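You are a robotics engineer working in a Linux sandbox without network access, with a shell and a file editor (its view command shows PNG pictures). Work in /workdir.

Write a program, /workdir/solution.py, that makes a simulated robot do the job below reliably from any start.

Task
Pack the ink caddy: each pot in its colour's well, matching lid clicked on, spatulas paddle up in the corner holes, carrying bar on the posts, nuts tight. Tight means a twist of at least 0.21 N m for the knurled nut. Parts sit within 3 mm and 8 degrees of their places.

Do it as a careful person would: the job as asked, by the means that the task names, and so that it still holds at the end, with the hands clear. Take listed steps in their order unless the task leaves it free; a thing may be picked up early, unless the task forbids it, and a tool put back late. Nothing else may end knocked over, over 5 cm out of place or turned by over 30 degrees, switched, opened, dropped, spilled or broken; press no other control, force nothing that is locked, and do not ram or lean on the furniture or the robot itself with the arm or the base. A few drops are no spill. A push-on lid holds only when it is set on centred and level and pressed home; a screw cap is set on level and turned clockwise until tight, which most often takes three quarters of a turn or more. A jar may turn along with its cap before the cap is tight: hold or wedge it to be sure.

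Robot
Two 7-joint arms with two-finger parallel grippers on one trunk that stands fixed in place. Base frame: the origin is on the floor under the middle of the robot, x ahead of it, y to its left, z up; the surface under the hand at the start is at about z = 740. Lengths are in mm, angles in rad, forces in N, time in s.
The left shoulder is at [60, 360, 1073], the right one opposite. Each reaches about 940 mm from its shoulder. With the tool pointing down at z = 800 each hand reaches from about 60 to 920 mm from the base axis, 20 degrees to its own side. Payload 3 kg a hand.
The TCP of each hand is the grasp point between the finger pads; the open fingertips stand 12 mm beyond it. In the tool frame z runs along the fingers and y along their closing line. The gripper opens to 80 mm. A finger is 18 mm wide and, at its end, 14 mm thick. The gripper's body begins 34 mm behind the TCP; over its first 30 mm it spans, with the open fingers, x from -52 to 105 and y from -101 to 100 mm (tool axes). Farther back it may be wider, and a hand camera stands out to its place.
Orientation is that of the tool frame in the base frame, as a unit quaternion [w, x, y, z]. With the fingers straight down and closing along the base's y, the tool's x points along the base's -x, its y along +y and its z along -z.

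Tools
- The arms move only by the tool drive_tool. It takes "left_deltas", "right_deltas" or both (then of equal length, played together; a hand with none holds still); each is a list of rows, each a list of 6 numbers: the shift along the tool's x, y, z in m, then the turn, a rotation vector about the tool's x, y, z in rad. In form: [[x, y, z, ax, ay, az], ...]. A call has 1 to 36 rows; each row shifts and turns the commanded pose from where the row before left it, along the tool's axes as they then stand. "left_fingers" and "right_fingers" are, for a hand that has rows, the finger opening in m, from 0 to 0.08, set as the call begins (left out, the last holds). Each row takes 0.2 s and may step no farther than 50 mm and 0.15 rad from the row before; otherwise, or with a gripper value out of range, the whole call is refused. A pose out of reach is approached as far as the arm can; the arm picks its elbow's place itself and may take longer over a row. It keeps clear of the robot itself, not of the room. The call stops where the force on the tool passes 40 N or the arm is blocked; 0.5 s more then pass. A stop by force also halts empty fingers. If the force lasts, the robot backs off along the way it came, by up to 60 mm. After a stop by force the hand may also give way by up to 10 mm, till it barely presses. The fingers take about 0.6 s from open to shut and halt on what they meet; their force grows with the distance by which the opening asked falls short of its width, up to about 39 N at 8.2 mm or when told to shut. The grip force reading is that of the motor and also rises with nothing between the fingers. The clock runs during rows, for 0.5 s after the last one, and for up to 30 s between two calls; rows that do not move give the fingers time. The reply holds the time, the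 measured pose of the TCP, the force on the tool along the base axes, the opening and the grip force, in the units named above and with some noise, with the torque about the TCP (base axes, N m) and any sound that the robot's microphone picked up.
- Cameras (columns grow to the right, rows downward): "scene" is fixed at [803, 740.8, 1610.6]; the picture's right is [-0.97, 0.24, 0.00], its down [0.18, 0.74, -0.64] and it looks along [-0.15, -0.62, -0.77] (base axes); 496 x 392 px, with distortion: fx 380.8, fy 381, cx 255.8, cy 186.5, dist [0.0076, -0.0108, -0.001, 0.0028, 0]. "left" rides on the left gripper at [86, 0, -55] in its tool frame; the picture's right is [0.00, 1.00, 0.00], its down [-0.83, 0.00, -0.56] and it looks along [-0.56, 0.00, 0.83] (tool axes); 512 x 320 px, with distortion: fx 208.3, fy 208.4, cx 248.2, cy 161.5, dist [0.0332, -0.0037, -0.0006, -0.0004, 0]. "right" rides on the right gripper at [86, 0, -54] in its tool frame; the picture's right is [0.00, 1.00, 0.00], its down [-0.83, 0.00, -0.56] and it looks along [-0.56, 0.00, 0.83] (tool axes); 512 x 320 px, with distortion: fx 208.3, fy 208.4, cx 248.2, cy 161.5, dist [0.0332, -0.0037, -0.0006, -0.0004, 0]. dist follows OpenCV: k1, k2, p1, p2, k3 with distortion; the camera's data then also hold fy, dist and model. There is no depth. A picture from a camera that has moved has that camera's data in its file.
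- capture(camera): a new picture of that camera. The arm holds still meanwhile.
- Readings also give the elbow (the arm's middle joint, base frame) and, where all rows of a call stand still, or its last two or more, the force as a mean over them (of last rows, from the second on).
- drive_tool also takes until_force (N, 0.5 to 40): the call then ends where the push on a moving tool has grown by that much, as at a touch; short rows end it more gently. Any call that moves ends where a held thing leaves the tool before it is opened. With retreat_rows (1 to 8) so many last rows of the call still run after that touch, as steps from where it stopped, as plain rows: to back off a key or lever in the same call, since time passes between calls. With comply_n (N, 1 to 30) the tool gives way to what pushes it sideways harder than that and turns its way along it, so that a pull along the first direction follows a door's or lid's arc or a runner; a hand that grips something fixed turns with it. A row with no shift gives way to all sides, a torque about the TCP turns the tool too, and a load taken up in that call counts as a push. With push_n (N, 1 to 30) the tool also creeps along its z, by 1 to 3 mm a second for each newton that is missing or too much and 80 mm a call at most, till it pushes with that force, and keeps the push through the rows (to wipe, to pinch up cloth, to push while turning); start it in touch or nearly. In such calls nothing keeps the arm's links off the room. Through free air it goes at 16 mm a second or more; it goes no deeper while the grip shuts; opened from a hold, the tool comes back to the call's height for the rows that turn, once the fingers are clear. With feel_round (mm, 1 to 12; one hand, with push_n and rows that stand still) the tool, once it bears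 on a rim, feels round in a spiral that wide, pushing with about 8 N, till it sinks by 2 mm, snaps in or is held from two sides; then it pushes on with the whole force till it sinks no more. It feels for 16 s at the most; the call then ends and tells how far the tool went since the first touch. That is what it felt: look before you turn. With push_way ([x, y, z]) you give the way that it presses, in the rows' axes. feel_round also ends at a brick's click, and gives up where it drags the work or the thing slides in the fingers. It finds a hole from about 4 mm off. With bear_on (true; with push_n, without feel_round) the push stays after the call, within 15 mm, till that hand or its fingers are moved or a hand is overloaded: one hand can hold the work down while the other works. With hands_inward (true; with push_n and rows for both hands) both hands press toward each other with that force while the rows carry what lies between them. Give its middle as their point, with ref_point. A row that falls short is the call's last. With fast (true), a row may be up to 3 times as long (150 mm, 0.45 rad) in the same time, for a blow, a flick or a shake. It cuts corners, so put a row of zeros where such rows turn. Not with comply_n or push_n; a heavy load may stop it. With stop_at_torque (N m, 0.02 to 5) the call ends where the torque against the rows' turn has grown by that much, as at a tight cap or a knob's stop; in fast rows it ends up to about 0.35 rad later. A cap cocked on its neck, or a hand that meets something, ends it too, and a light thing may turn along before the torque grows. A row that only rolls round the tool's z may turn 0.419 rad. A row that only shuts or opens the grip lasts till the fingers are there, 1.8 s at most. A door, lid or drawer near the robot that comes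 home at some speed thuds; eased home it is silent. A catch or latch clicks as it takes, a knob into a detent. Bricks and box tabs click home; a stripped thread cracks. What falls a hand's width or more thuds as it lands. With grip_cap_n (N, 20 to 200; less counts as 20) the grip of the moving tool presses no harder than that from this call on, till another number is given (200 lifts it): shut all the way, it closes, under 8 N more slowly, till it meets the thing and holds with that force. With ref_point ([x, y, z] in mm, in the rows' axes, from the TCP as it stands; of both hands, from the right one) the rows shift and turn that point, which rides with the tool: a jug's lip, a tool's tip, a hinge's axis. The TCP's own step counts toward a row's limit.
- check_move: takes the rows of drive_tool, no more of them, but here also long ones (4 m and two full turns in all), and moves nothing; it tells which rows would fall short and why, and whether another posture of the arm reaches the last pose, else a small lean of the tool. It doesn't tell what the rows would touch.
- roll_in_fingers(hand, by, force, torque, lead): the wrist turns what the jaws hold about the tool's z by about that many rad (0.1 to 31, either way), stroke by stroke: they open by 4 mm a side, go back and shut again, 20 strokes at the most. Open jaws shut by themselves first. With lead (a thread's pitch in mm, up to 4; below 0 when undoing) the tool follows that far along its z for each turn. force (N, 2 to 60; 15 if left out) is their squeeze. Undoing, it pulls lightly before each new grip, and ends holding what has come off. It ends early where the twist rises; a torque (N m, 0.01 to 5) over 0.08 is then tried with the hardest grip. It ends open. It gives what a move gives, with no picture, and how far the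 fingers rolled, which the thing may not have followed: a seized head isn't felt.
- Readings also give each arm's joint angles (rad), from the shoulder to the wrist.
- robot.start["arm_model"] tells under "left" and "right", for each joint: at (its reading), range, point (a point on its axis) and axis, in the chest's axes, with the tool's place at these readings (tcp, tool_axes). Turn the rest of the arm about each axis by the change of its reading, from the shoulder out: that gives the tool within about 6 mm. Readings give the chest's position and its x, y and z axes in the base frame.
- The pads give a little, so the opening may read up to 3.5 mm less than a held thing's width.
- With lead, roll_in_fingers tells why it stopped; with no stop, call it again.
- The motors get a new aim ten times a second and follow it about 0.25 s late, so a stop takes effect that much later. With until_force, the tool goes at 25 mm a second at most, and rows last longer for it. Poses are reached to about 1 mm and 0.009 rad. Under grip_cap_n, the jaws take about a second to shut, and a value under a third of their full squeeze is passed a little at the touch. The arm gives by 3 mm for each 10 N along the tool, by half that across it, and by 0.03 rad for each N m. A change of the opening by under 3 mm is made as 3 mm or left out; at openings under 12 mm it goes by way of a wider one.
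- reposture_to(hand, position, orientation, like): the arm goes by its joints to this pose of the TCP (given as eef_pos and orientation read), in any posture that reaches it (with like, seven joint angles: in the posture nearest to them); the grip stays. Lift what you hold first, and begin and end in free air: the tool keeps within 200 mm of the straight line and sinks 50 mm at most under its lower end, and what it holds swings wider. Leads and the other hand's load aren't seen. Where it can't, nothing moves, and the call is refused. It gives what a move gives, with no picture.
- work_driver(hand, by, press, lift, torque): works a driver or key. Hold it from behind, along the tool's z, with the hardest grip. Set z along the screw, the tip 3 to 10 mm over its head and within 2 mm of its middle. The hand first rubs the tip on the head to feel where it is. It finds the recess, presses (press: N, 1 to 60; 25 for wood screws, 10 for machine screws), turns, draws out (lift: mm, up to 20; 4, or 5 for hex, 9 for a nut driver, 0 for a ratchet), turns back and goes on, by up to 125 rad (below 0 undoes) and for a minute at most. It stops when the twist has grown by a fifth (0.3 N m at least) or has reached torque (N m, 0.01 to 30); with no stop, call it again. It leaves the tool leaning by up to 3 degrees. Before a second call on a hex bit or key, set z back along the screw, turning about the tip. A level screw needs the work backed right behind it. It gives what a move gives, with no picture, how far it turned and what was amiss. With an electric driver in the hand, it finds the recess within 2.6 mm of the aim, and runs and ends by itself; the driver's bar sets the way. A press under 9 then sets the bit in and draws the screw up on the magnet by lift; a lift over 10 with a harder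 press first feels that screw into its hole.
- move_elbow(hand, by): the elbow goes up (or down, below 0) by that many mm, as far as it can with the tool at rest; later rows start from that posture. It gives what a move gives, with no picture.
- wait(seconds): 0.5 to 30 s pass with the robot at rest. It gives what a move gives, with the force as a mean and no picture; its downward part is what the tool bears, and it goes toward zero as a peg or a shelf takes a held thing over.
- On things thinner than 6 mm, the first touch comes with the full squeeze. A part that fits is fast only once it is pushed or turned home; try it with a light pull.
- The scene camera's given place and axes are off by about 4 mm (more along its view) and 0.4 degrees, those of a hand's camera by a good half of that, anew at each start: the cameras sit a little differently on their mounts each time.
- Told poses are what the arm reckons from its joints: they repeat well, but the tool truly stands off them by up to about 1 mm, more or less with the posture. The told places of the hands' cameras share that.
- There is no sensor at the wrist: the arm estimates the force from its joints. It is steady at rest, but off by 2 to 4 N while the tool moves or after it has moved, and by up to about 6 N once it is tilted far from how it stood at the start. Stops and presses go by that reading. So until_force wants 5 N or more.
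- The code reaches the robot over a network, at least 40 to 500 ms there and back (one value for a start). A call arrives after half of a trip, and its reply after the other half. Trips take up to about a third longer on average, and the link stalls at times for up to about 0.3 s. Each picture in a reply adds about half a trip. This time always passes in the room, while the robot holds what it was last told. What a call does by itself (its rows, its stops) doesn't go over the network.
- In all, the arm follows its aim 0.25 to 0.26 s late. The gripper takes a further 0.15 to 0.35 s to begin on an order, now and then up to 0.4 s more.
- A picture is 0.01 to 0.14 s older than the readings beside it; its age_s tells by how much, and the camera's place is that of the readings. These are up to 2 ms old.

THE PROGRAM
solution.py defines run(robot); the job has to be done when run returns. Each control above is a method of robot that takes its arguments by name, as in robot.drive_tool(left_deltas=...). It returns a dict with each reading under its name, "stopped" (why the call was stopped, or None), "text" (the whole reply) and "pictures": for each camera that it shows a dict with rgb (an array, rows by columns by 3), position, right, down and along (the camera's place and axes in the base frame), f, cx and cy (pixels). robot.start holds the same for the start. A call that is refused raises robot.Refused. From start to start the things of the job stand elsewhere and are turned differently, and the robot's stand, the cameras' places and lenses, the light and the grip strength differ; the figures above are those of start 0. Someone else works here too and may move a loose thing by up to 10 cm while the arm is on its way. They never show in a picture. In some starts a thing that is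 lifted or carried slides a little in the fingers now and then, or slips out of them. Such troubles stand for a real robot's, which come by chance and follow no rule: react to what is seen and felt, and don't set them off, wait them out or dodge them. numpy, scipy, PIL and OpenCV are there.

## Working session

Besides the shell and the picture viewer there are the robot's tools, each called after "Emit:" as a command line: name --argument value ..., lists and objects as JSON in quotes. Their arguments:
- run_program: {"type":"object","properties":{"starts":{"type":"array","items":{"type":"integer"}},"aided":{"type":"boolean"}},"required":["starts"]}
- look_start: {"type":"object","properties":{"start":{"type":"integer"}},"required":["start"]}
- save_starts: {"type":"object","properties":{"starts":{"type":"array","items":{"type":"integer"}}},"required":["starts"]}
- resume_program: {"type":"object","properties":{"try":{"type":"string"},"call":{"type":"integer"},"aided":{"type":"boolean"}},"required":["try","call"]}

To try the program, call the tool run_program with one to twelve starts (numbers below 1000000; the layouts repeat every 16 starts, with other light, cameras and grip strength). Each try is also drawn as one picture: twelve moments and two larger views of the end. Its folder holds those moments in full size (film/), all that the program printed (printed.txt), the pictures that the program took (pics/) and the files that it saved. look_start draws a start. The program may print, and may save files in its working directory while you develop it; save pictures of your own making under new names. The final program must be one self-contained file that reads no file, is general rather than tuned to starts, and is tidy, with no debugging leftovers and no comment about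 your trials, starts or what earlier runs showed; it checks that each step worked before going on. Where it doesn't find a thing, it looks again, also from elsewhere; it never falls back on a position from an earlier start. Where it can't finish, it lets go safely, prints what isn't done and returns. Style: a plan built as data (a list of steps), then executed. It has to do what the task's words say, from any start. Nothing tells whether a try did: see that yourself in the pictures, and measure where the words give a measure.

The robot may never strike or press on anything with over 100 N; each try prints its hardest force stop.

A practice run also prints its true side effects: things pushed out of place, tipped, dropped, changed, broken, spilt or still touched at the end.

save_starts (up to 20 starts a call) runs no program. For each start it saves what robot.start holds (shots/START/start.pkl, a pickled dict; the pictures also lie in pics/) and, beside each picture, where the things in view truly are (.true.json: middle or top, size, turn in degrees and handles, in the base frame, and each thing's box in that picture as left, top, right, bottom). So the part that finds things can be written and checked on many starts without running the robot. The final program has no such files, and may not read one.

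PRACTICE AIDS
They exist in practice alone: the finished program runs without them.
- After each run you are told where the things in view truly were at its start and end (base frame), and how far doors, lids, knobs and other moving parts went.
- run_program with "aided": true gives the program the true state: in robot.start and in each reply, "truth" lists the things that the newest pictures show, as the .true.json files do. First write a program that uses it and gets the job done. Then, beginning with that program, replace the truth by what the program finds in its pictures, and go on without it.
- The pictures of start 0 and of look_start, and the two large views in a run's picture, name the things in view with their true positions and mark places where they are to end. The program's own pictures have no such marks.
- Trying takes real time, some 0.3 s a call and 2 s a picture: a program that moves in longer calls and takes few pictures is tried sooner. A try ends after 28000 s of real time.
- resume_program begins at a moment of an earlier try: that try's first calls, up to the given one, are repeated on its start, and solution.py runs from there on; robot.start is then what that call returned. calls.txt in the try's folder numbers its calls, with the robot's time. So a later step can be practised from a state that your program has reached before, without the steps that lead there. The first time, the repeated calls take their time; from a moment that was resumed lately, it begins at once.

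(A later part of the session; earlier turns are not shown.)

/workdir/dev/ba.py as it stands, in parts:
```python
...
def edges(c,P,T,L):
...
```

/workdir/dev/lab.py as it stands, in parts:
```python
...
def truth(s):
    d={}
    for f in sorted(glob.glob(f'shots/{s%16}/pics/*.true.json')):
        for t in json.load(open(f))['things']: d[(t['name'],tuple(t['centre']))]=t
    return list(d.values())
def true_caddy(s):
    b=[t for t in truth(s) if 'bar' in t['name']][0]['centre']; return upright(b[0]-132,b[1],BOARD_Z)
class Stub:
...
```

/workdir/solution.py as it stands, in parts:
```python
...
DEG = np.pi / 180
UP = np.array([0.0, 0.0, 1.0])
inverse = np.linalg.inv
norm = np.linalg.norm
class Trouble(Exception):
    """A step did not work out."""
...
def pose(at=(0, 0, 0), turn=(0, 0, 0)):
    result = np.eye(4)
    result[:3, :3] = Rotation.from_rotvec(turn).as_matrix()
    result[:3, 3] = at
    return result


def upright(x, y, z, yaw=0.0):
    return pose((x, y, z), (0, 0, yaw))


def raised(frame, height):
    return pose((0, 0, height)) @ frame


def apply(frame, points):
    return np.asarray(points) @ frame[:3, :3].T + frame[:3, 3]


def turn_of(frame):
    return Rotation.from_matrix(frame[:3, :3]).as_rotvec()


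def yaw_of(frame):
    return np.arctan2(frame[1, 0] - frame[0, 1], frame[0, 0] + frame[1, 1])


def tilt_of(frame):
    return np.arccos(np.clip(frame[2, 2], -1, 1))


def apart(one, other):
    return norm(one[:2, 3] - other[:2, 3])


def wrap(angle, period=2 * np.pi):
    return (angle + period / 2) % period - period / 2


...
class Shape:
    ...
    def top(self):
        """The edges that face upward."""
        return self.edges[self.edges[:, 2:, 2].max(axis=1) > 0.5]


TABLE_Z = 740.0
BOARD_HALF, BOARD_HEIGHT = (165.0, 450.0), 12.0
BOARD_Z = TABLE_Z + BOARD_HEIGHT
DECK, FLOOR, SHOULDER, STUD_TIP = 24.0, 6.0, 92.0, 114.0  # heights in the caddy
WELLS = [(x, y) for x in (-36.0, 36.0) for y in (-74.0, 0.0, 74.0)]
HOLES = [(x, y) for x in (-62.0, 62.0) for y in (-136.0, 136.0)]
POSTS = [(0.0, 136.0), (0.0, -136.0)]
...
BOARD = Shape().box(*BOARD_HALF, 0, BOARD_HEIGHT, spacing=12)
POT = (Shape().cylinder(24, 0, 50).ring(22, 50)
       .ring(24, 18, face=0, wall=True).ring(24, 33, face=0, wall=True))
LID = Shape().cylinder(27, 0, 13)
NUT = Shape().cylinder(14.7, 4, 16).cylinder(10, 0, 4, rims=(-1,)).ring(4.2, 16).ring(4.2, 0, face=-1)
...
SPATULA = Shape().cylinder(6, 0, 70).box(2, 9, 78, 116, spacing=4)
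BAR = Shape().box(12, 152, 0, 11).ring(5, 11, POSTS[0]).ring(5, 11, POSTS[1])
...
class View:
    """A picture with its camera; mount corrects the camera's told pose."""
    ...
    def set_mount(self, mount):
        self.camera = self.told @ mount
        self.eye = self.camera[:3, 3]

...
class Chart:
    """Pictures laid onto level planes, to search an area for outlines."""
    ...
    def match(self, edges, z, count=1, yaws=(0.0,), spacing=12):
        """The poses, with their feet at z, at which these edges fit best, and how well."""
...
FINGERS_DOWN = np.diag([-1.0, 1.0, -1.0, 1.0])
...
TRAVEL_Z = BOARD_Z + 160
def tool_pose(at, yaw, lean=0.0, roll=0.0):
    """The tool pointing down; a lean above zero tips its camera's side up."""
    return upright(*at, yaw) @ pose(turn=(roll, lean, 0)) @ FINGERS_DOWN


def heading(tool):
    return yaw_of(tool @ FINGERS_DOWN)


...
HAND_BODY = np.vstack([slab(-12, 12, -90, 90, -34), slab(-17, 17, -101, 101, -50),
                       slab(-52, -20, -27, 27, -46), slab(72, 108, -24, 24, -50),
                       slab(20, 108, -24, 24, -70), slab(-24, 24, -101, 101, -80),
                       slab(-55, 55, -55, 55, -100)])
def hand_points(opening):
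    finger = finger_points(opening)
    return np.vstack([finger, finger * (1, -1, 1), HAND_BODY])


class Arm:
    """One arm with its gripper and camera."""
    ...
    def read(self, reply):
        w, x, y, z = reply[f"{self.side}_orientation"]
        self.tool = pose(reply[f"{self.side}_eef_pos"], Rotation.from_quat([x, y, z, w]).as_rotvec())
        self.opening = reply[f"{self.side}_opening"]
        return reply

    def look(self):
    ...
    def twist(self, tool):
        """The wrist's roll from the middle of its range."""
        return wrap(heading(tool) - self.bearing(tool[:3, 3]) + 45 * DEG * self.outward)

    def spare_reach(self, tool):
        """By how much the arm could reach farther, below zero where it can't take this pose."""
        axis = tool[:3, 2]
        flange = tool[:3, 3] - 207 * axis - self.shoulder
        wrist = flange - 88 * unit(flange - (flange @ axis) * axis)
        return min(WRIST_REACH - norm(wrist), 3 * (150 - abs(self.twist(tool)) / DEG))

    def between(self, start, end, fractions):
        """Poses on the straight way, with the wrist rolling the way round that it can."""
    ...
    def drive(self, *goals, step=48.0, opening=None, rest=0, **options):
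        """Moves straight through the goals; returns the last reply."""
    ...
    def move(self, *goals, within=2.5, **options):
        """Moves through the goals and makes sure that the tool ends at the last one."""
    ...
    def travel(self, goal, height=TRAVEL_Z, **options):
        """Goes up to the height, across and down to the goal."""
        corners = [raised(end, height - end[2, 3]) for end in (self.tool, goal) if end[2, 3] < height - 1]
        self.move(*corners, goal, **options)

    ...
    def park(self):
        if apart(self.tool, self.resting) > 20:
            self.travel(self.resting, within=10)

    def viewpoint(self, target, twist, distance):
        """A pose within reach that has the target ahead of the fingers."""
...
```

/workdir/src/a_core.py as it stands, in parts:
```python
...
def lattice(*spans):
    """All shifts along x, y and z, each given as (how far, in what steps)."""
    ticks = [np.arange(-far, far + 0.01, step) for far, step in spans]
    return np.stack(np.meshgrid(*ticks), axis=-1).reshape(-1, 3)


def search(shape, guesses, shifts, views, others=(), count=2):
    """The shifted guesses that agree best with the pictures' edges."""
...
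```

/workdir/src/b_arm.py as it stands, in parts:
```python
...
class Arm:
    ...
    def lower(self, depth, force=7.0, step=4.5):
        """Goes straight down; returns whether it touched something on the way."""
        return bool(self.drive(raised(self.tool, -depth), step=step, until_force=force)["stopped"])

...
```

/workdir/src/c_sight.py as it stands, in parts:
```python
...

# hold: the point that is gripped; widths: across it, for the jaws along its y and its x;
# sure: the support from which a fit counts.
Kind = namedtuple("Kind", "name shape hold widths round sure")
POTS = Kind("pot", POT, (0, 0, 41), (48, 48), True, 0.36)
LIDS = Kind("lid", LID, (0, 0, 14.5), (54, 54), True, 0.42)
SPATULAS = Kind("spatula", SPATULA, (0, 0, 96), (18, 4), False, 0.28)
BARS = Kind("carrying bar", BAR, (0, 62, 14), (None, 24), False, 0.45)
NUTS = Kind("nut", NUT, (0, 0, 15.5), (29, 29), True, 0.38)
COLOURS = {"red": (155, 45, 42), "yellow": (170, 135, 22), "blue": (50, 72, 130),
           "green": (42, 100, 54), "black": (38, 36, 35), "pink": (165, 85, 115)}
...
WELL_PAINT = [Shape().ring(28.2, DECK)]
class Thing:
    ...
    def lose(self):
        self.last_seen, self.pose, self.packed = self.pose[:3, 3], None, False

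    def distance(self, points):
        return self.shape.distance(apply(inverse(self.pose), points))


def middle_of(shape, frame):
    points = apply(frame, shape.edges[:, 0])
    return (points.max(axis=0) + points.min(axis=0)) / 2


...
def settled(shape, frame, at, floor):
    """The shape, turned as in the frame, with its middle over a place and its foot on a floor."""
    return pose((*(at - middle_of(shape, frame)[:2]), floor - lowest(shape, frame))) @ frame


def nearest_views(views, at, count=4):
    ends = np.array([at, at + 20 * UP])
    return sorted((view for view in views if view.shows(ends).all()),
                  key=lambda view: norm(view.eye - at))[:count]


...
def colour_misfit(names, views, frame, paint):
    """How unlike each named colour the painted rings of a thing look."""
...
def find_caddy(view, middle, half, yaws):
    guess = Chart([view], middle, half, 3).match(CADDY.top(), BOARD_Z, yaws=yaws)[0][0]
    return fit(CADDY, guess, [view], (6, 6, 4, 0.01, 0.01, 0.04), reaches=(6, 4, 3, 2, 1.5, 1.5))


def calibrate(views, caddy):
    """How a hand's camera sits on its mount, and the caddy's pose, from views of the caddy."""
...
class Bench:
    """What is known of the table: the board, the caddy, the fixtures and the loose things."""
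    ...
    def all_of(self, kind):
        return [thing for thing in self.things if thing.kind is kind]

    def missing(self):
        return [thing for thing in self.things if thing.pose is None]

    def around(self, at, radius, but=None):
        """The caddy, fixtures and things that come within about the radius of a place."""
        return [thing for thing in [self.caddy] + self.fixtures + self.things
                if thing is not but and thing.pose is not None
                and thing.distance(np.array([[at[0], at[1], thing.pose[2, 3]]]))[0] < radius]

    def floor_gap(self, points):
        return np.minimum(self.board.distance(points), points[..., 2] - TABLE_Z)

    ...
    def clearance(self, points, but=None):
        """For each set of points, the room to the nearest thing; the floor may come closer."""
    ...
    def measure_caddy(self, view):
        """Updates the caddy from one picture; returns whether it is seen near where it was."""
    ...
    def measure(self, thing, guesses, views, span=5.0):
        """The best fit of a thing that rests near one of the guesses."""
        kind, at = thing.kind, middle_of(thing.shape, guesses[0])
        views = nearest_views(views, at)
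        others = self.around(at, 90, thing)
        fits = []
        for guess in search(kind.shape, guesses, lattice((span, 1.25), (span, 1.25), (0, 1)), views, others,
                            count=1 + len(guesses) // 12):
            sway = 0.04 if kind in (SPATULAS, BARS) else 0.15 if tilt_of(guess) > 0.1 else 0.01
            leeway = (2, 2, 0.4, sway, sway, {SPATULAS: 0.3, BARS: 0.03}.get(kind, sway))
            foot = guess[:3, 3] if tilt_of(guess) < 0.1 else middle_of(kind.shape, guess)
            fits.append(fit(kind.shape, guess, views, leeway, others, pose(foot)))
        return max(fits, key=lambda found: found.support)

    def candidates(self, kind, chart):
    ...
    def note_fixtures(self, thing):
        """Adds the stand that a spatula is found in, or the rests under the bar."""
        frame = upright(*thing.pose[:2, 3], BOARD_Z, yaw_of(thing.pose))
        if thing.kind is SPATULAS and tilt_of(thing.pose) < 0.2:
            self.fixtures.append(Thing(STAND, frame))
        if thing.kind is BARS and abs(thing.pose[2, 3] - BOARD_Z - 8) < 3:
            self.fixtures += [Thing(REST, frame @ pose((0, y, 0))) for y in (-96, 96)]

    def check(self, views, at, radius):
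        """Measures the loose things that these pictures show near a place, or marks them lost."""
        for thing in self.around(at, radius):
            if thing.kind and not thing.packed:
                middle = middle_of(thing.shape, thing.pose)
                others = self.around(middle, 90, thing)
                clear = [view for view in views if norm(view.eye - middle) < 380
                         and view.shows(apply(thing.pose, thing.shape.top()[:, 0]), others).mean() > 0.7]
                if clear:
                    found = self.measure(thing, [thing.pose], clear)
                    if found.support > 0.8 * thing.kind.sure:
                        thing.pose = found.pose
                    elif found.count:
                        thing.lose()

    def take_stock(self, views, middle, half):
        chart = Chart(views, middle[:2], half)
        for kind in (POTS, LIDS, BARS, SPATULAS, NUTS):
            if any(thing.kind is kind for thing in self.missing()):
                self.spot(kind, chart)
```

```bash
cd /workdir && python3 - <<'E'
s=open('src/c_sight.py').read()
s=s.replace('''# hold: the point that is gripped; widths: across it, for the jaws along its y and its x;
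# sure: the support from which a fit counts.
Kind = namedtuple("Kind", "name shape hold widths round sure")
POTS = Kind("pot", POT, (0, 0, 41), (48, 48), True, 0.36)
LIDS = Kind("lid", LID, (0, 0, 14.5), (54, 54), True, 0.42)
SPATULAS = Kind("spatula", SPATULA, (0, 0, 96), (18, 4), False, 0.28)
BARS = Kind("carrying bar", BAR, (0, 62, 14), (None, 24), False, 0.45)
NUTS = Kind("nut", NUT, (0, 0, 15.5), (29, 29), True, 0.38)
''','''# hold: the point to grip, with x leading away from the camera; widths: across that point, for
# jaws along the thing's y and along its x; sure: the support from which a fit counts.
Kind = namedtuple("Kind", "name shape hold widths round sure")
POTS = Kind("pot", POT, (0, 0, 41), (48, 48), True, 0.36)
LIDS = Kind("lid", LID, (0, 0, 14.5), (54, 54), True, 0.42)
SPATULAS = Kind("spatula", SPATULA, (0, 0, 96), (18, 4), False, 0.28)
BARS = Kind("carrying bar", BAR, (-62, 0, 12), (None, 24), False, 0.45)
NUTS = Kind("nut", NUT, (0, 0, 15.3), (29, 29), True, 0.38)
''')
s=s.replace('''        return max(fits, key=lambda found: found.support)
''','''        best = max(fits, key=lambda found: found.support)
        return best._replace(pose=untwisted(best.pose)) if kind.round else best
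''')
s=s.replace('''def nearest_views(''','''def untwisted(frame):
    """A round thing's pose without a turn about its own axis, and upright if it nearly is."""
    if tilt_of(frame) < 0.08:
        return pose(frame[:3, 3])
    return upright(*frame[:3, 3], np.arctan2(frame[1, 2], frame[0, 2])) @ pose(turn=(0, tilt_of(frame), 0))


def nearest_views(''')
open('src/c_sight.py','w').write(s)
E
cat > src/d_job.py <<'E'


# ---------------------------------------------------------------- the work

# frame: where a thing is to stand, in the caddy or in the base frame; entry: how far above that
# it begins to engage; turns: the ways it may be turned there, each with its cost; lean: how far
# the tool may lean.
Place = namedtuple("Place", "frame in_caddy entry turns lean")
Grasp = namedtuple("Grasp", "cost arm tool width")
Step = namedtuple("Step", "stage action thing place")

ANY_WAY = [(0, upright(0, 0, 0, yaw * DEG)) for yaw in range(0, 360, 10)]
LENGTHWISE = ANY_WAY[::18]
LENGTHWISE_FIRST = LENGTHWISE + [(30, turn) for _, turn in ANY_WAY]
LEANS = np.array([0, 8, -8, 16, -16, 24, -24]) * DEG
JAW_PLAY, RELEASE_PLAY, LOOK_HEIGHT, HOVER = 14, 10, 65, 12
LID_Z = FLOOR + 42.5
NUT_TORQUE, NUT_PITCH = 0.3, 1.25


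def caddy_place(at, z, entry, turns=ANY_WAY, lean=60 * DEG):
    return Place(pose((*at, z)), True, entry, turns, lean)


def lean_of(tool):
    return tilt_of(tool @ FINGERS_DOWN)


class Packer:
    """Finds the things and does the steps of the job."""

    def __init__(self, robot):
        self.robot, self.bench = robot, Bench()
        self.arms = [Arm(robot, side) for side in ("right", "left")]
        self.arm = self.arms[0]
        self.held, self.grip, self.width = None, None, None
        self.wells = {}

    # ------------------------------------------------------------ looking

    def use(self, arm):
        for other in self.arms:
            if other is not arm:
                other.park()
        self.arm = arm

    def look_at(self, target, twist, distance):
        self.arm.travel(self.arm.viewpoint(target, twist * DEG * self.arm.outward, distance),
                        within=10, opening=80)
        return self.arm.look()

    def locate_caddy(self):
        """Looks for the caddy in the first pictures, then from above the table."""
        def views():
            yield [View(picture) for picture in self.robot.start["pictures"].values()]
            for arm in self.arms:
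                self.use(arm)
                yield [self.look_at((x, 150 * arm.outward, TABLE_Z), 45, 350) for x in (480, 720)]

        for group in views():
            found = max((find_caddy(view, (650, 0), (450, 650), np.arange(0, 360, 4) * DEG)
                         for view in group), key=lambda found: found.support * (found.count > 300))
            if found.support > 0.5:
                return upright(*found.pose[:2, 3], BOARD_Z, yaw_of(found.pose))
        raise Trouble("the caddy is not found")

    def calibrate_arm(self):
        """Calibrates the arm's camera on the caddy; returns the pictures that this took."""
        bench, views = self.bench, []
        for twists in ((135, 45, -45, -135), (-90, 0, 90)):
            target = bench.caddy.pose[:3, 3] + (0, 30 * self.arm.outward, DECK)
            views += [self.look_at(target, twist, (190, 150)[i % 2]) for i, twist in enumerate(twists)]
            try:
                self.arm.mount, bench.caddy.pose = calibrate(views, bench.caddy.pose)
            except Trouble:
                views = views[-1:]
                found = find_caddy(views[0], target[:2], (300, 350), np.arange(0, 360, 4) * DEG)
                bench.caddy.pose = upright(*found.pose[:2, 3], BOARD_Z, yaw_of(found.pose))
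                continue
            for view in views:
                view.set_mount(self.arm.mount)
            return views
        raise Trouble(f"the {self.arm.side} camera cannot be calibrated")

    def side_views(self, twists=(-60, 45, 120)):
        """Pictures of the arm's side of the board and of the table in front of it."""
        middle, side = self.bench.caddy.pose[:3, 3], self.arm.outward
        targets = ((0, 320 * side, 20), (0, 320 * side, 20), (-190, 100 * side, 10))
        return [self.look_at(middle + target, twist, 240) for target, twist in zip(targets, twists)]

    def survey(self):
        bench, views = self.bench, []
        bench.caddy.pose = self.locate_caddy()
        for arm in self.arms:
            self.use(arm)
            views += self.calibrate_arm() + self.side_views()
        middle = bench.caddy.pose[:3, 3]
        guess = Chart(views, middle[:2], (450, 650), 3).match(
            BOARD.top(), TABLE_Z, yaws=np.arange(-30, 31) * DEG)[0][0]
        board = fit(BOARD, guess, views, (5, 5, 0, 0, 0, 0.02), reaches=(6, 4, 2, 2))
        if board.support < 0.3:
            raise Trouble("the board is not found")
        bench.board.pose = board.pose
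        misfits = [colour_misfit(COLOURS, views, bench.caddy.pose @ pose((*well, 0)), WELL_PAINT)
                   for well in WELLS]
        self.wells = {list(COLOURS)[index]: well
                      for well, index in zip(WELLS, linear_sum_assignment(misfits)[1])}
        bench.take_stock(views, middle - (50, 0, 0), (320, 560))
        self.hunt()

    def hunt(self):
        """Looks for what is missing: where it was last seen, then all over the table."""
        bench = self.bench
        for thing in bench.missing():
            if thing.pose is None and thing.last_seen is not None:
                at = np.append(thing.last_seen[:2], BOARD_Z + 20)
                if norm((at - self.arm.shoulder)[:2]) > 800:
                    self.use(min(self.arms, key=lambda arm: norm(at - arm.shoulder)))
                twists = sorted((-100, 0, 100), key=lambda twist: abs(
                    twist * DEG * self.arm.outward - self.arm.twist(self.arm.tool)))
                views = [self.look_at(at, twist, 220) for twist in twists]
                bench.check(views, at, 200)
                bench.take_stock(views, at, (200, 200))
        if bench.missing():
            views = []
            for arm in sorted(self.arms, key=lambda arm: arm is not self.arm):
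                self.use(arm)
                views += self.side_views((-120, 0, 60))
                views.append(self.look_at(bench.caddy.pose[:3, 3] + DECK * UP, 0, 240))
            bench.check(views, bench.caddy.pose[:3, 3], 600)
            bench.take_stock(views, bench.caddy.pose[:3, 3] - (50, 0, 0), (380, 620))

    def measure_grip(self, view):
        """Finds from a picture how the held thing sits in the fingers."""
        tool, thing = self.arm.tool, self.held
        guess = tool @ self.grip
        swung = [tool @ pose(turn=(0, angle * DEG, 0)) @ self.grip for angle in range(-30, 31, 3)]
        shifts = lattice((9, 1), (0, 1), (12, 1)) @ tool[:3, :3].T
        others = self.bench.around(tool[:3, 3], 60, thing)
        fits = [fit(thing.shape, start, [view], (1.5, 0.7, 2, 0.02, 0.05, 0.02), others, tool)
                for start in [guess] + search(thing.shape, swung, shifts, [view], others)]
        best = max(fits, key=lambda found: found.support + 0.03 * (found is fits[0]))
        if best.support < 0.7 * thing.kind.sure:
            raise Trouble(f"the {thing} is not seen in the fingers")
        self.grip = inverse(tool) @ best.pose

    # ------------------------------------------------------------ choosing how to hold things

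    def rate(self, arm, tools, opening, thing):
        """What each tool pose costs in lean, turn, reach and room; infinite where it won't do."""
        costs = np.full(len(tools), np.inf)
        spare = np.array([arm.spare_reach(tool) for tool in tools])
        usable = np.flatnonzero(spare > 0)
        if len(usable):
            hand = hand_points(opening)
            room = self.bench.clearance(np.array([apply(tools[i], hand) for i in usable]), thing)
            effort = np.array([0.4 * lean_of(tools[i]) + 0.02 * abs(arm.twist(tools[i]) - arm.twist(arm.tool))
                               for i in usable]) / DEG
            cost = effort + 3 * (9 - room).clip(0) + 0.15 * (25 - spare[usable]).clip(0)
            costs[usable] = np.where(room > 2.5, cost, np.inf)
        return costs

    def grasp_groups(self, thing):
        """Tool poses and widths; within a group the thing would sit alike in the fingers."""
        kind, frame = thing.kind, thing.pose

        def off_floor(tool, width):
            fingers = apply(tool, hand_points(width + JAW_PLAY)[:-len(HAND_BODY)])
            lift = next((lift for lift in np.arange(0, 12, 0.5)
                         if self.bench.floor_gap(fingers + lift * UP).min() > 2.4), 0)
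            return raised(tool, lift)

        if tilt_of(frame) > 0.15:
            at, toward = middle_of(kind.shape, frame), np.arctan2(frame[1, 2], frame[0, 2])
            for way in (0, np.pi):
                for lean in np.arange(-48, 49, 8) * DEG:
                    yield [off_floor(tool_pose(at, toward + way, lean), kind.widths[0])], kind.widths[0]
            return
        for lean in LEANS:
            yaws = [range(0, 360, 10)] if kind.round else [[0], [90], [180], [270]]
            for group in yaws:
                width = kind.widths[group[0] // 90 % 2]
                angles = {"roll" if kind is BARS else "lean": lean}
                if width:
                    holds = [frame @ upright(0, 0, 0, yaw * DEG) @ pose(kind.hold) for yaw in group]
                    yield [off_floor(tool_pose(hold[:3, 3], yaw_of(hold), **angles), width)
                           for hold in holds], width

    @staticmethod
    def grip_from(tool, thing):
        """How a thing sits in the fingers once they have shut on it."""
        if thing.kind is BARS:
            tool = tool_pose(tool[:3, 3], heading(tool))
        grip = inverse(tool) @ thing.pose
        return pose((0, -apply(grip, thing.kind.hold[2] * UP)[1], 0)) @ grip

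    def goal(self, thing, place, turn):
        frame = self.bench.caddy.pose @ place.frame if place.in_caddy else place.frame
        return frame @ turn if tilt_of(turn) < 0.01 else settled(thing.shape, turn, frame[:2, 3], frame[2, 3])

    def placing(self, arm, thing, grip, width, place):
        """The best turn in which to set a thing down, and its cost."""
        options = [(extra, turn, self.goal(thing, place, turn) @ inverse(grip)) for extra, turn in place.turns]
        options = [option for option in options if lean_of(option[2]) < place.lean]
        if not options:
            return np.inf, None
        extras, turns, tools = zip(*options)
        costs = self.rate(arm, tools, width + RELEASE_PLAY, thing) + extras
        return costs.min(), turns[costs.argmin()]

    def choose(self, thing, place):
        """The best grasp with which one arm can take a thing to a place, or None."""
        best = Grasp(np.inf, None, None, None)
        for tools, width in self.grasp_groups(thing):
            for arm in self.arms:
                cost = 5 * (arm is not self.arm)
                if cost + 0.4 * lean_of(tools[0]) / DEG < best.cost:
                    costs = self.rate(arm, tools, width + JAW_PLAY, thing)
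                    tool, cost = tools[costs.argmin()], cost + costs.min()
                    if cost < best.cost:
                        cost += self.placing(arm, thing, self.grip_from(tool, thing), width, place)[0]
                    if cost < best.cost:
                        best = Grasp(cost, arm, tool, width)
        return best if best.arm else None

    def free_places(self, thing, near):
        """Roomy places on the board or just before it, the handiest for both arms first."""
        bench, ranked = self.bench, []
        yaw = wrap(yaw_of(bench.board.pose), np.pi)
        foot = apply(upright(0, 0, 0, yaw), thing.shape.edges[:, 0]) * (1, 1, 0)
        shifts = lattice((330, 15), (420, 15), (0, 1))
        spots = apply(upright(*bench.board.pose[:3, 3], yaw), shifts[shifts[:, 0] < BOARD_HALF[0]])
        spots = spots[[all(norm((spot - arm.shoulder)[:2]) < 780 for arm in self.arms) for spot in spots]]
        points = spots[:, None] + foot[::3]
        outside = (np.abs(apply(inverse(bench.board.pose), points)[..., :2]) - BOARD_HALF).max(axis=-1)
        for z, fits in ((BOARD_Z, outside.max(axis=1) < -8), (TABLE_Z, outside.min(axis=1) > 35)):
            room = np.full(fits.sum(), 45.0)
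            for other in bench.around(bench.board.pose[:3, 3], 900, thing):
                room = np.minimum(room, other.distance(points[fits] + (BOARD_Z + 3 - TABLE_Z) * UP).min(axis=1))
            ranked += [(norm((spot - near)[:2]) + 8 * (45 - free), upright(*spot[:2], z, yaw))
                       for spot, free in zip(spots[fits], room) if free > 20]
        turns = LENGTHWISE if thing.kind is BARS else ANY_WAY
        if thing.pose is None or tilt_of(thing.pose) > 0.15:
            turns = [(tilt, turn @ pose(turn=(0, tilt * DEG, 0)))
                     for tilt in (0, 10, 20, 30) for _, turn in turns[::2]]
        ranked.sort(key=lambda entry: entry[0])
        return [Place(frame, False, 0, turns, 50 * DEG) for _, frame in ranked[:40:5]]

    def stopover(self, thing):
        """A free place to which an arm can take a thing."""
        for place in self.free_places(thing, thing.pose[:3, 3]):
            if self.choose(thing, place):
                return place
        raise Trouble(f"the {thing} cannot be gripped where it is")

    # ------------------------------------------------------------ picking and placing

    def approach(self, thing, place):
        """Brings a hand over a thing and looks; returns the grasp if all is still as planned."""
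        grasp = self.choose(thing, place)
        if not grasp:
            return None
        self.use(grasp.arm)
        self.arm.travel(raised(grasp.tool, LOOK_HEIGHT), opening=grasp.width + JAW_PLAY + 8)
        view = self.arm.look()
        found = self.bench.measure(thing, [thing.pose], [view], 7.5)
        if found.support < 0.8 * thing.kind.sure:
            thing.lose()
            return None
        thing.pose = found.pose
        self.bench.check([view], grasp.tool[:3, 3], 150, thing)
        tool = min((tool for tools, _ in self.grasp_groups(thing) for tool in tools),
                   key=lambda tool: np.abs(tool - grasp.tool)[:3, :3].sum())
        if apart(tool, grasp.tool) > 12 or any(thing.last_seen is not None for thing in self.bench.missing()):
            return None
        cost = self.rate(self.arm, [tool], grasp.width + JAW_PLAY, thing)[0]
        return grasp._replace(tool=tool) if np.isfinite(cost) else None

    def pick(self, thing, grasp):
        arm = self.arm
        arm.move(raised(grasp.tool, LOOK_HEIGHT - 15), within=0.8, opening=grasp.width + JAW_PLAY)
        arm.lower(arm.tool[2, 3] - grasp.tool[2, 3])
        if arm.tool[2, 3] > grasp.tool[2, 3] + 3:
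            raise Trouble(f"the hand met something above the {thing}")
        arm.drive(opening=0)
        if abs(arm.opening - grasp.width + 1) > 4:
            raise Trouble(f"the fingers missed the {thing}")
        self.held, self.grip, self.width = thing, self.grip_from(arm.tool, thing), grasp.width
        thing.packed = False

    def carry(self, goal):
        """Takes the held thing to the goal, as high as what lies on the way calls for."""
        arm, thing = self.arm, self.held
        load = np.vstack([apply(self.grip, thing.shape.edges[:, 0]), hand_points(self.width)[::2]])
        count = 3 + int(apart(arm.tool, goal) / 14 + 8 * abs(arm.twist(goal) - arm.twist(arm.tool)))
        way = np.array([apply(tool, load) - tool[2, 3] * UP
                        for tool in arm.between(arm.tool, goal, np.linspace(0, 1, count))])
        height = max(arm.tool[2, 3] + 15, goal[2, 3])
        for points in way:
            while self.bench.clearance(points + height * UP, thing) < 11 or (
                    self.bench.floor_gap(points + height * UP).min() < 11):
                height += 4
        arm.travel(goal, height, step=36)

    def aim(self, place, turn):
        """Looks and corrects until the held thing hangs right over its place; returns the turn."""
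        arm, thing = self.arm, self.held
        for _ in range(4):
            view = arm.look()
            self.measure_grip(view)
            thing.pose = arm.tool @ self.grip
            if place.in_caddy and not self.bench.measure_caddy(view):
                raise Trouble("the caddy is not where it was")
            hover = raised(self.goal(thing, place, turn) @ inverse(self.grip), place.entry + HOVER)
            change = inverse(arm.tool) @ hover
            far = norm(change[:3, 3]) > 5 or norm(turn_of(change)) > 0.05
            if far and not np.isfinite(self.rate(arm, [raised(hover, -place.entry - HOVER)],
                                                 self.width + RELEASE_PLAY, thing)[0]):
                raise Trouble(f"the {thing} has shifted too far in the fingers")
            arm.move(hover, within=0.5, step=20)
            if not far:
                return
        raise Trouble(f"the {thing} does not keep still in the fingers")

    def insert(self, place):
        """Carries the held thing to a place and lowers it until it bears there."""
        arm, thing = self.arm, self.held
        cost, turn = self.placing(arm, thing, self.grip, self.width, place)
        if not np.isfinite(cost):
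            raise Trouble(f"the {thing} cannot be set down as it is held")
        self.carry(raised(self.goal(thing, place, turn) @ inverse(self.grip), place.entry + HOVER))
        for nudge in ((0, 0), (0, 0), (1.2, 0), (-1.2, 0), (0, 1.2), (0, -1.2)):
            self.aim(place, turn)
            if any(nudge):
                arm.move(arm.tool @ pose((*nudge, 0)), within=0.5)
            goal, hover = self.goal(thing, place, turn), arm.tool
            touched = arm.lower(place.entry + HOVER + 8, step=3)
            if abs((arm.tool @ self.grip)[2, 3] - goal[2, 3]) > 1.8:
                self.measure_grip(arm.look())
            if touched and (arm.tool @ self.grip)[2, 3] - goal[2, 3] < 2.2:
                return goal
            arm.move(hover, step=20)
        raise Trouble(f"the {thing} does not go into its place")

    def let_go(self, frame):
        thing, self.held = self.held, None
        thing.pose = frame
        self.arm.drive(opening=self.width + RELEASE_PLAY)
        self.arm.move(raised(self.arm.tool, LOOK_HEIGHT), within=15, step=25)

    def confirm(self, thing, goal, place):
        """Looks whether a thing that was let go stands as it should."""
        view = self.arm.look()
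        if place.in_caddy:
            offset = inverse(self.bench.caddy.pose) @ goal
            self.bench.measure_caddy(view)
            goal = self.bench.caddy.pose @ offset
        guess = goal if tilt_of(goal) < 0.1 else pose(place.frame[:3, 3])
        found = self.bench.measure(thing, [guess], [view], 2.5 if place.in_caddy else 12.5)
        if found.support < 0.7 * thing.kind.sure:
            thing.lose()
            raise Trouble(f"the {thing} is not where it was let go")
        thing.pose = found.pose
        if place.in_caddy and (norm(found.pose[:3, 3] - goal[:3, 3]) > 3 or tilt_of(found.pose) > 8 * DEG):
            raise Trouble(f"the {thing} does not sit right")
        thing.packed = place.in_caddy

    def fetch(self, thing, place):
        """Gets a thing into a hand that can take it to the place, by way of a stopover if need be."""
        for _ in range(6):
            if thing.pose is None or any(other.last_seen is not None for other in self.bench.missing()):
                self.hunt()
                for other in self.bench.missing():
                    other.last_seen = None
            if thing.pose is None:
                raise Trouble(f"the {thing} is not found")
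            target = place if self.choose(thing, place) else self.stopover(thing)
            grasp = self.approach(thing, target)
            if grasp:
                self.pick(thing, grasp)
                if target is place:
                    return
                self.set_down(target)
        raise Trouble(f"the {thing} cannot be fetched")

    def set_down(self, place):
        thing = self.held
        goal = self.insert(place)
        self.let_go(goal)
        self.confirm(thing, goal, place)

    def recover(self):
        """After trouble: frees the hand, setting down what it holds, and lifts it clear."""
        arm, thing = self.arm, self.held
        if thing and arm.drive()and abs(arm.opening - self.width + 1) < 4:
            thing.pose = arm.tool @ self.grip
            for place in self.free_places(thing, arm.tool[:3, 3]):
                if np.isfinite(self.placing(arm, thing, self.grip, self.width, place)[0]):
                    try:
                        return self.set_down(place)
                    except Trouble:
                        break
        if self.held:
            if abs(arm.opening - self.width + 1) < 4:
                arm.lower(arm.tool[2, 3] - TABLE_Z)
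            self.held, thing.pose = None, arm.tool @ self.grip
            thing.lose()
        arm.drive(opening=arm.opening + RELEASE_PLAY + 3)
        arm.drive(raised(arm.tool, max(0, TRAVEL_Z - arm.tool[2, 3])), step=25)

    # ------------------------------------------------------------ the steps

    def lay_aside(self, bar, _):
        """Moves the bar away from the caddy while the hand can still get at it."""
        if bar.pose is None or self.bench.caddy.distance(apply(bar.pose, BAR.edges[:, 0])).min() < 90:
            if bar.pose is None:
                self.hunt()
            if bar.pose is None:
                raise Trouble("the carrying bar is not found")
            self.seat(bar, self.stopover(bar))

    def seat(self, thing, place):
        self.fetch(thing, place)
        self.set_down(place)

    def click_on(self, lid, place):
        """Sets a lid on its pot and presses it home with the shut fingers."""
        self.fetch(lid, place)
        arm = self.arm
        arm.clicked = False
        self.set_down(place)
        tips = apply(arm.tool, hand_points(0))
        tip = tips[tips[:, 2] < tips[:, 2].min() + 0.5].mean(axis=0)
        above = pose(apply(lid.pose, (0, 0, 19)) - tip) @ arm.tool
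        for force in (30, 34):
            if not arm.clicked:
                arm.move(raised(above, 20), opening=0, within=5)
                arm.move(above, within=1)
                arm.lower(35, force, step=2)
                arm.drive(raised(arm.tool, 50), step=25)
        if not arm.clicked:
            lid.packed = False
            raise Trouble(f"the {lid} does not click on")

    def screw_on(self, nut, place):
        """Sets a nut on its stud and turns it down until it is tight."""
        self.fetch(nut, place)
        arm = self.arm
        goal = self.insert(place)
        seated = raised(goal, SHOULDER + 11 - place.frame[2, 3])
        for _ in range(8):
            reply = arm.read(self.robot.roll_in_fingers(
                hand=arm.side, by=12.5, force=15, torque=NUT_TORQUE, lead=NUT_PITCH))
            if "rose to the torque" in reply["text"]:
                break
        else:
            self.let_go(goal)
            raise Trouble("the nut does not come tight")
        height = (arm.tool @ self.grip)[2, 3] - seated[2, 3]
        self.let_go(seated)
        if height > 3:
            raise Trouble("the nut jams before it is down")
        self.confirm(nut, seated, place)

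    def plan(self):
        """The job as a list of steps."""
        bench = self.bench
        bar = bench.all_of(BARS)[0]
        pots, lids = (sorted(bench.all_of(kind), key=lambda thing: way * apply(
            bench.caddy.pose, (*self.wells[thing.colour], 0))[1]) for kind, way in ((POTS, 1), (LIDS, -1)))

        def paired(kind, seats):
            things, spots = bench.all_of(kind), apply(bench.caddy.pose, [(*seat, 0) for seat in seats])
            ways = [[0 if thing.pose is None else norm(thing.pose[:3, 3] - spot) ** 2 for thing in things]
                    for spot in spots]
            pairs = zip(*linear_sum_assignment(ways))
            return [(things[j], seats[i]) for i, j in sorted(pairs, key=lambda pair: spots[pair[0], 1])]

        return [
            Step(0, self.lay_aside, bar, None),
            *[Step(1, self.seat, pot, caddy_place(self.wells[pot.colour], FLOOR, DECK - FLOOR)) for pot in pots],
            *[Step(2, self.click_on, lid, caddy_place(self.wells[lid.colour], LID_Z, 8)) for lid in lids],
            *[Step(3, self.seat, spatula, caddy_place(hole, FLOOR, DECK - FLOOR, LENGTHWISE_FIRST))
              for spatula, hole in paired(SPATULAS, HOLES)],
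            Step(4, self.seat, bar, caddy_place((0, 0), SHOULDER, STUD_TIP - SHOULDER, LENGTHWISE)),
            *[Step(5, self.screw_on, nut, caddy_place(post, STUD_TIP - 3, 3, lean=3 * DEG))
              for nut, post in paired(NUTS, POSTS)[::-1]],
        ]

    def execute(self, steps):
        """Does the steps stage by stage, taking up failed ones again; returns those left undone."""
        for stage in sorted({step.stage for step in steps}):
            troubles = {}
            for _ in range(4):
                for step in [step for step in steps if step.stage == stage]:
                    try:
                        step.action(step.thing, step.place)
                        steps = [other for other in steps if other is not step]
                    except Trouble as trouble:
                        troubles[step.thing] = trouble
                        self.recover()
            stuck = [step.thing for step in steps if step.stage == stage]
            if stuck and stage > 0:
                for thing in stuck:
                    print("Giving up:", troubles[thing])
                break
        return [step for step in steps if step.place]


def run(robot):
    packer = Packer(robot)
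    try:
        packer.survey()
        undone = [str(step.thing) for step in packer.execute(packer.plan())]
    except (Trouble, robot.Refused) as trouble:
        print("Giving up:", trouble)
        undone = [str(thing) for thing in packer.bench.things if not thing.packed]
        packer.recover()
    packer.arm.drive(raised(packer.arm.tool, max(0, TRAVEL_Z + 80 - packer.arm.tool[2, 3])), opening=80)
    print("Not done: " + ", ".join(undone) if undone else "The caddy is packed.")
E
python3 - <<'E'
s=open('/workdir/src/c_sight.py').read()
s=s.replace('''    def check(self, views, at, radius):''','''    def check(self, views, at, radius, but=None):''').replace('''        for thing in self.around(at, radius):
            if thing.kind and''','''        for thing in self.around(at, radius, but):
            if thing.kind and''')
open('/workdir/src/c_sight.py','w').write(s)
E
cat > dev/hook.py <<'E'


# ======== development hooks
import pickle as _pickle, time as _time, traceback as _tb
np.set_printoptions(precision=1, suppress=True, linewidth=220)
_trace = []
def _say(*a):
    _trace.append(' '.join(str(x) for x in a))
def _P(f):
    if f is None: return 'None'
    return f"[{f[0,3]:.1f} {f[1,3]:.1f} {f[2,3]:.1f} y{yaw_of(f)/DEG:.1f} t{tilt_of(f)/DEG:.1f}]"
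class _Tap:
    def __init__(s, robot):
        s.robot = robot; s.start = robot.start; s.Refused = robot.Refused; s.log = [('start', {}, robot.start)]; s.t = robot.start['t']; s.t0 = _time.time()
    def __getattr__(s, name):
        def call(**kw):
            r = getattr(s.robot, name)(**kw); s.log.append((name, kw, r))
            if name != 'capture' and name != 'check_move':
                s.t = r['t']; h = kw.get('hand') or ('left' if 'left_deltas' in kw else 'right')
                extra = [l for l in r['text'].split('\n') if not l.startswith(('left_', 'right_', 't:', 'chest', 'truth', 'left joints', 'right joints'))]
                opts = ' '.join(f"{k.split('_')[-1]}={v:.3g}" for k, v in kw.items() if 'deltas' not in k and k != 'hand')
                w, x, y, z = r[h + '_orientation']; T = pose(r[h + '_eef_pos'], Rotation.from_quat([x, y, z, w]).as_rotvec()) @ FINGERS_DOWN
                _say(f"    #{len(s.log)-1} t{r['t']:.0f} {h[0]} n{len(kw.get(h+'_deltas', []))} {_P(T)} F{r[h+'_contact_force']} o{r[h+'_opening']} {opts} {' '.join(extra).replace('; the commanded pose now lies on the row' + chr(39) + 's line, as far along as the tool got', '')[:260]}")
            else:
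                _say(f"    #{len(s.log)-1} {name} {kw.get('camera', '')}")
            return r
        return call
def _wrap(cls, name, before=None, after=None):
    f = getattr(cls, name)
    def g(self, *a, **k):
        if before: _say(before(self, *a, **k))
        r = f(self, *a, **k)
        if after: _say(after(self, r, *a, **k))
        return r
    setattr(cls, name, g)
_fit = fit; _fits = []
def fit(*a, **k):
    r = _fit(*a, **k); _fits.append(r); del _fits[:-5]; return r
def _init(self, *a):
    Exception.__init__(self, *a); _say('!! TROUBLE', *a)
Trouble.__init__ = _init
for _n in ('lay_aside', 'seat', 'click_on', 'screw_on'):
    _wrap(Packer, _n, before=lambda s, t, p, n=_n: f"== {n} {t} {_P(t.pose)}")
_wrap(Packer, 'hunt', before=lambda s: f"  hunt {[str(t) for t in s.bench.missing()]}", after=lambda s, r: f"  hunted {[str(t) for t in s.bench.missing()]}")
_wrap(Packer, 'recover', before=lambda s: "  recover")
_wrap(Packer, 'survey', after=lambda s, r: f"caddy {_P(s.bench.caddy.pose)} board {_P(s.bench.board.pose)} " + ' '.join(f"{t} {_P(t.pose)}" for t in s.bench.things))
_wrap(Packer, 'pick', before=lambda s, t, g: f"  pick {t} {g.arm.side} cost {g.cost:.1f} {_P(g.tool @ FINGERS_DOWN)}")
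_wrap(Packer, 'stopover', after=lambda s, r, t: f"  stopover {_P(r.frame)}")
_wrap(Packer, 'insert', after=lambda s, r, p: f"  inserted d{(s.arm.tool @ s.grip)[:3,3] - r[:3,3]}")
_wrap(Packer, 'confirm', after=lambda s, r, t, g, p: f"  confirmed d{t.pose[:3,3] - g[:3,3]} t{tilt_of(t.pose)/DEG:.1f}")
_mg = Packer.measure_grip
def _measure_grip(s, v):
    g = s.grip
    try: _mg(s, v)
    finally:
        d = s.grip @ inverse(g); _say(f"  grip {s.held} d{d[:3,3]} r{turn_of(d)/DEG} s", *[f"{f.support:.2f}" for f in _fits[-3:]], _fits[-1].count)
Packer.measure_grip = _measure_grip
_wrap(Bench, 'measure_caddy', after=lambda s, r, v: f"  caddy {r} {_P(_fits[-1].pose)} s{_fits[-1].support:.2f} n{_fits[-1].count}")
_ms = Bench.measure
def _measure(s, t, guesses, views, span=5.0):
    r = _ms(s, t, guesses, views, span)
    if t.pose is not None: _say(f"  measure {t} {_P(r.pose)} d{r.pose[:3,3] - guesses[0][:3,3]} s{r.support:.2f} n{r.count}")
    elif r.support > 0.7 * t.kind.sure: _say(f"  spot {t.kind.name} {_P(r.pose)} s{r.support:.2f} n{r.count}")
    return r
Bench.measure = _measure
_wrap(Thing, 'lose', before=lambda t: f"!! LOST {t} {_P(t.pose)}")
if SKIP:
    _plan = Packer.plan
    Packer.plan = lambda s: [x for x in _plan(s) if x.stage not in SKIP]
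_run = run
def run(robot):
    global _tap
    _tap = _Tap(robot)
    try:
        _run(_tap)
    except Exception:
        _say(_tb.format_exc()); print(_tb.format_exc()[-500:])
    finally:
        print('real', round(_time.time() - _tap.t0), 'cpu', round(_time.process_time()), 'troubles', sum(l.startswith('!!') for l in _trace))
        if not getattr(robot, 'replay', False):
            _pickle.dump(_tap.log, open('log.pkl', 'wb')); open('trace.txt', 'w').write('\n'.join(_trace) + '\n')
E
cat > dev/build.sh <<'E'
#!/bin/bash
# build.sh [skip tuple | final]
cd /workdir
cat src/[a-z]_*.py > solution.py
if [ "$1" != final ]; then echo "SKIP = ${1:-()}" >> solution.py; cat dev/hook.py >> solution.py; fi
python3 -c "exec(open('solution.py').read())" && wc -l solution.py
E
chmod +x dev/build.sh; dev/build.sh "(5,)"
cat > dev/t_plan.py <<'E'
exec(open('dev/lab.py').read())
np.set_printoptions(precision=0)
def T(t): return f"y{heading(t)/DEG:.0f} l{lean_of(t)/DEG:.0f}"
for s in map(int,sys.argv[1:]):
    st=Stub(pickle.load(open(f'shots/{s}/start.pkl','rb'))); p=Packer(st); b=p.bench; c=true_caddy(s); b.caddy.pose=c; b.board.pose=c@pose((-10,0,-12)); t0=time.time()
    p.wells=dict(zip(['pink','black','green','blue','yellow','red'],WELLS))
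    for q in truth(s):
        n=q['name']; k=SPATULAS if 'spat' in n else POTS if 'pot' in n else LIDS if 'lid' in n else BARS
        t=[t for t in b.all_of(k) if t.pose is None and (t.colour or '') in n][0]; t.pose=upright(*q['centre'][:2],760 if k is BARS else 752); b.note_fixtures(t)
    b.all_of(LIDS)[5].pose=c@pose((60,-225,0)); b.all_of(NUTS)[0].pose=c@pose((-215,-40,-12)); b.all_of(NUTS)[1].pose=c@pose((-188,40,3),(0,-np.pi/2,0))@pose((0,0,-9))
    b.all_of(NUTS)[1].pose=settled(NUT,untwisted(b.all_of(NUTS)[1].pose),c[:2,3]+(-184,40),740)
    out=[]
    for step in p.plan():
        t=step.thing; line=str(t)[:3]+t.kind.name[0]
        for _ in range(4):
            place=step.place if step.place and p.choose(t,step.place) else p.stopover(t)
            g=p.choose(t,place); p.arm=g.arm; g.arm.tool=g.tool; grip=p.grip_from(g.tool,t); cost,turn=p.placing(g.arm,t,grip,g.width,place); goal=p.goal(t,place,turn); tool=goal@inverse(grip); g.arm.tool=tool
            line+=f" {g.arm.side[0]}{g.cost:.0f}"+(f"({T(g.tool)}>{T(tool)})" if lean_of(g.tool)>.01 else '')+('' if place is step.place else f" via{goal[:3,3]}t{tilt_of(goal)/DEG:.0f}")
            t.pose=goal if tilt_of(goal)<.1 else pose(place.frame[:3,3])
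            if place is step.place or not step.place: break
        out.append(line)
    print(s,round(time.time()-t0),' | '.join(out))
E
python3 dev/t_plan.py 10 2 6
```

```text
1428 solution.py
10 19 carc l22(y-90 l16>y-90 l0) via[456. 160. 740.]t0 | blup l4 | pinp l0 | yelp l0 | blap l0 | redp l9(y20 l8>y60 l8) | grep l0 | redl l3 | grel l6 | yell r7 via[ 621. -155.  752.]t0 l8 | blal l20(y-50 l16>y-40 l16) | blul l5 | pinl r17(y0 l8>y60 l8) | spas r2 | spas r20(y0 l16>y180 l16) | spas l6 | spas l0 | carc l3 | nutn l57(y180 l48>y-40 l12) via[602. 193. 756.]t30 l0 | nutn l0Traceback (most recent call last):
  File "/workdir/dev/t_plan.py", line 16, in <module>
    place=step.place if step.place and p.choose(t,step.place) else p.stopover(t)
                                                                   ~~~~~~~~~~^^^
  File "src/d_job.py", line 254, in stopover
    raise Trouble(f"the {thing} cannot be gripped where it is")
Trouble: the carrying bar cannot be gripped where it is
```

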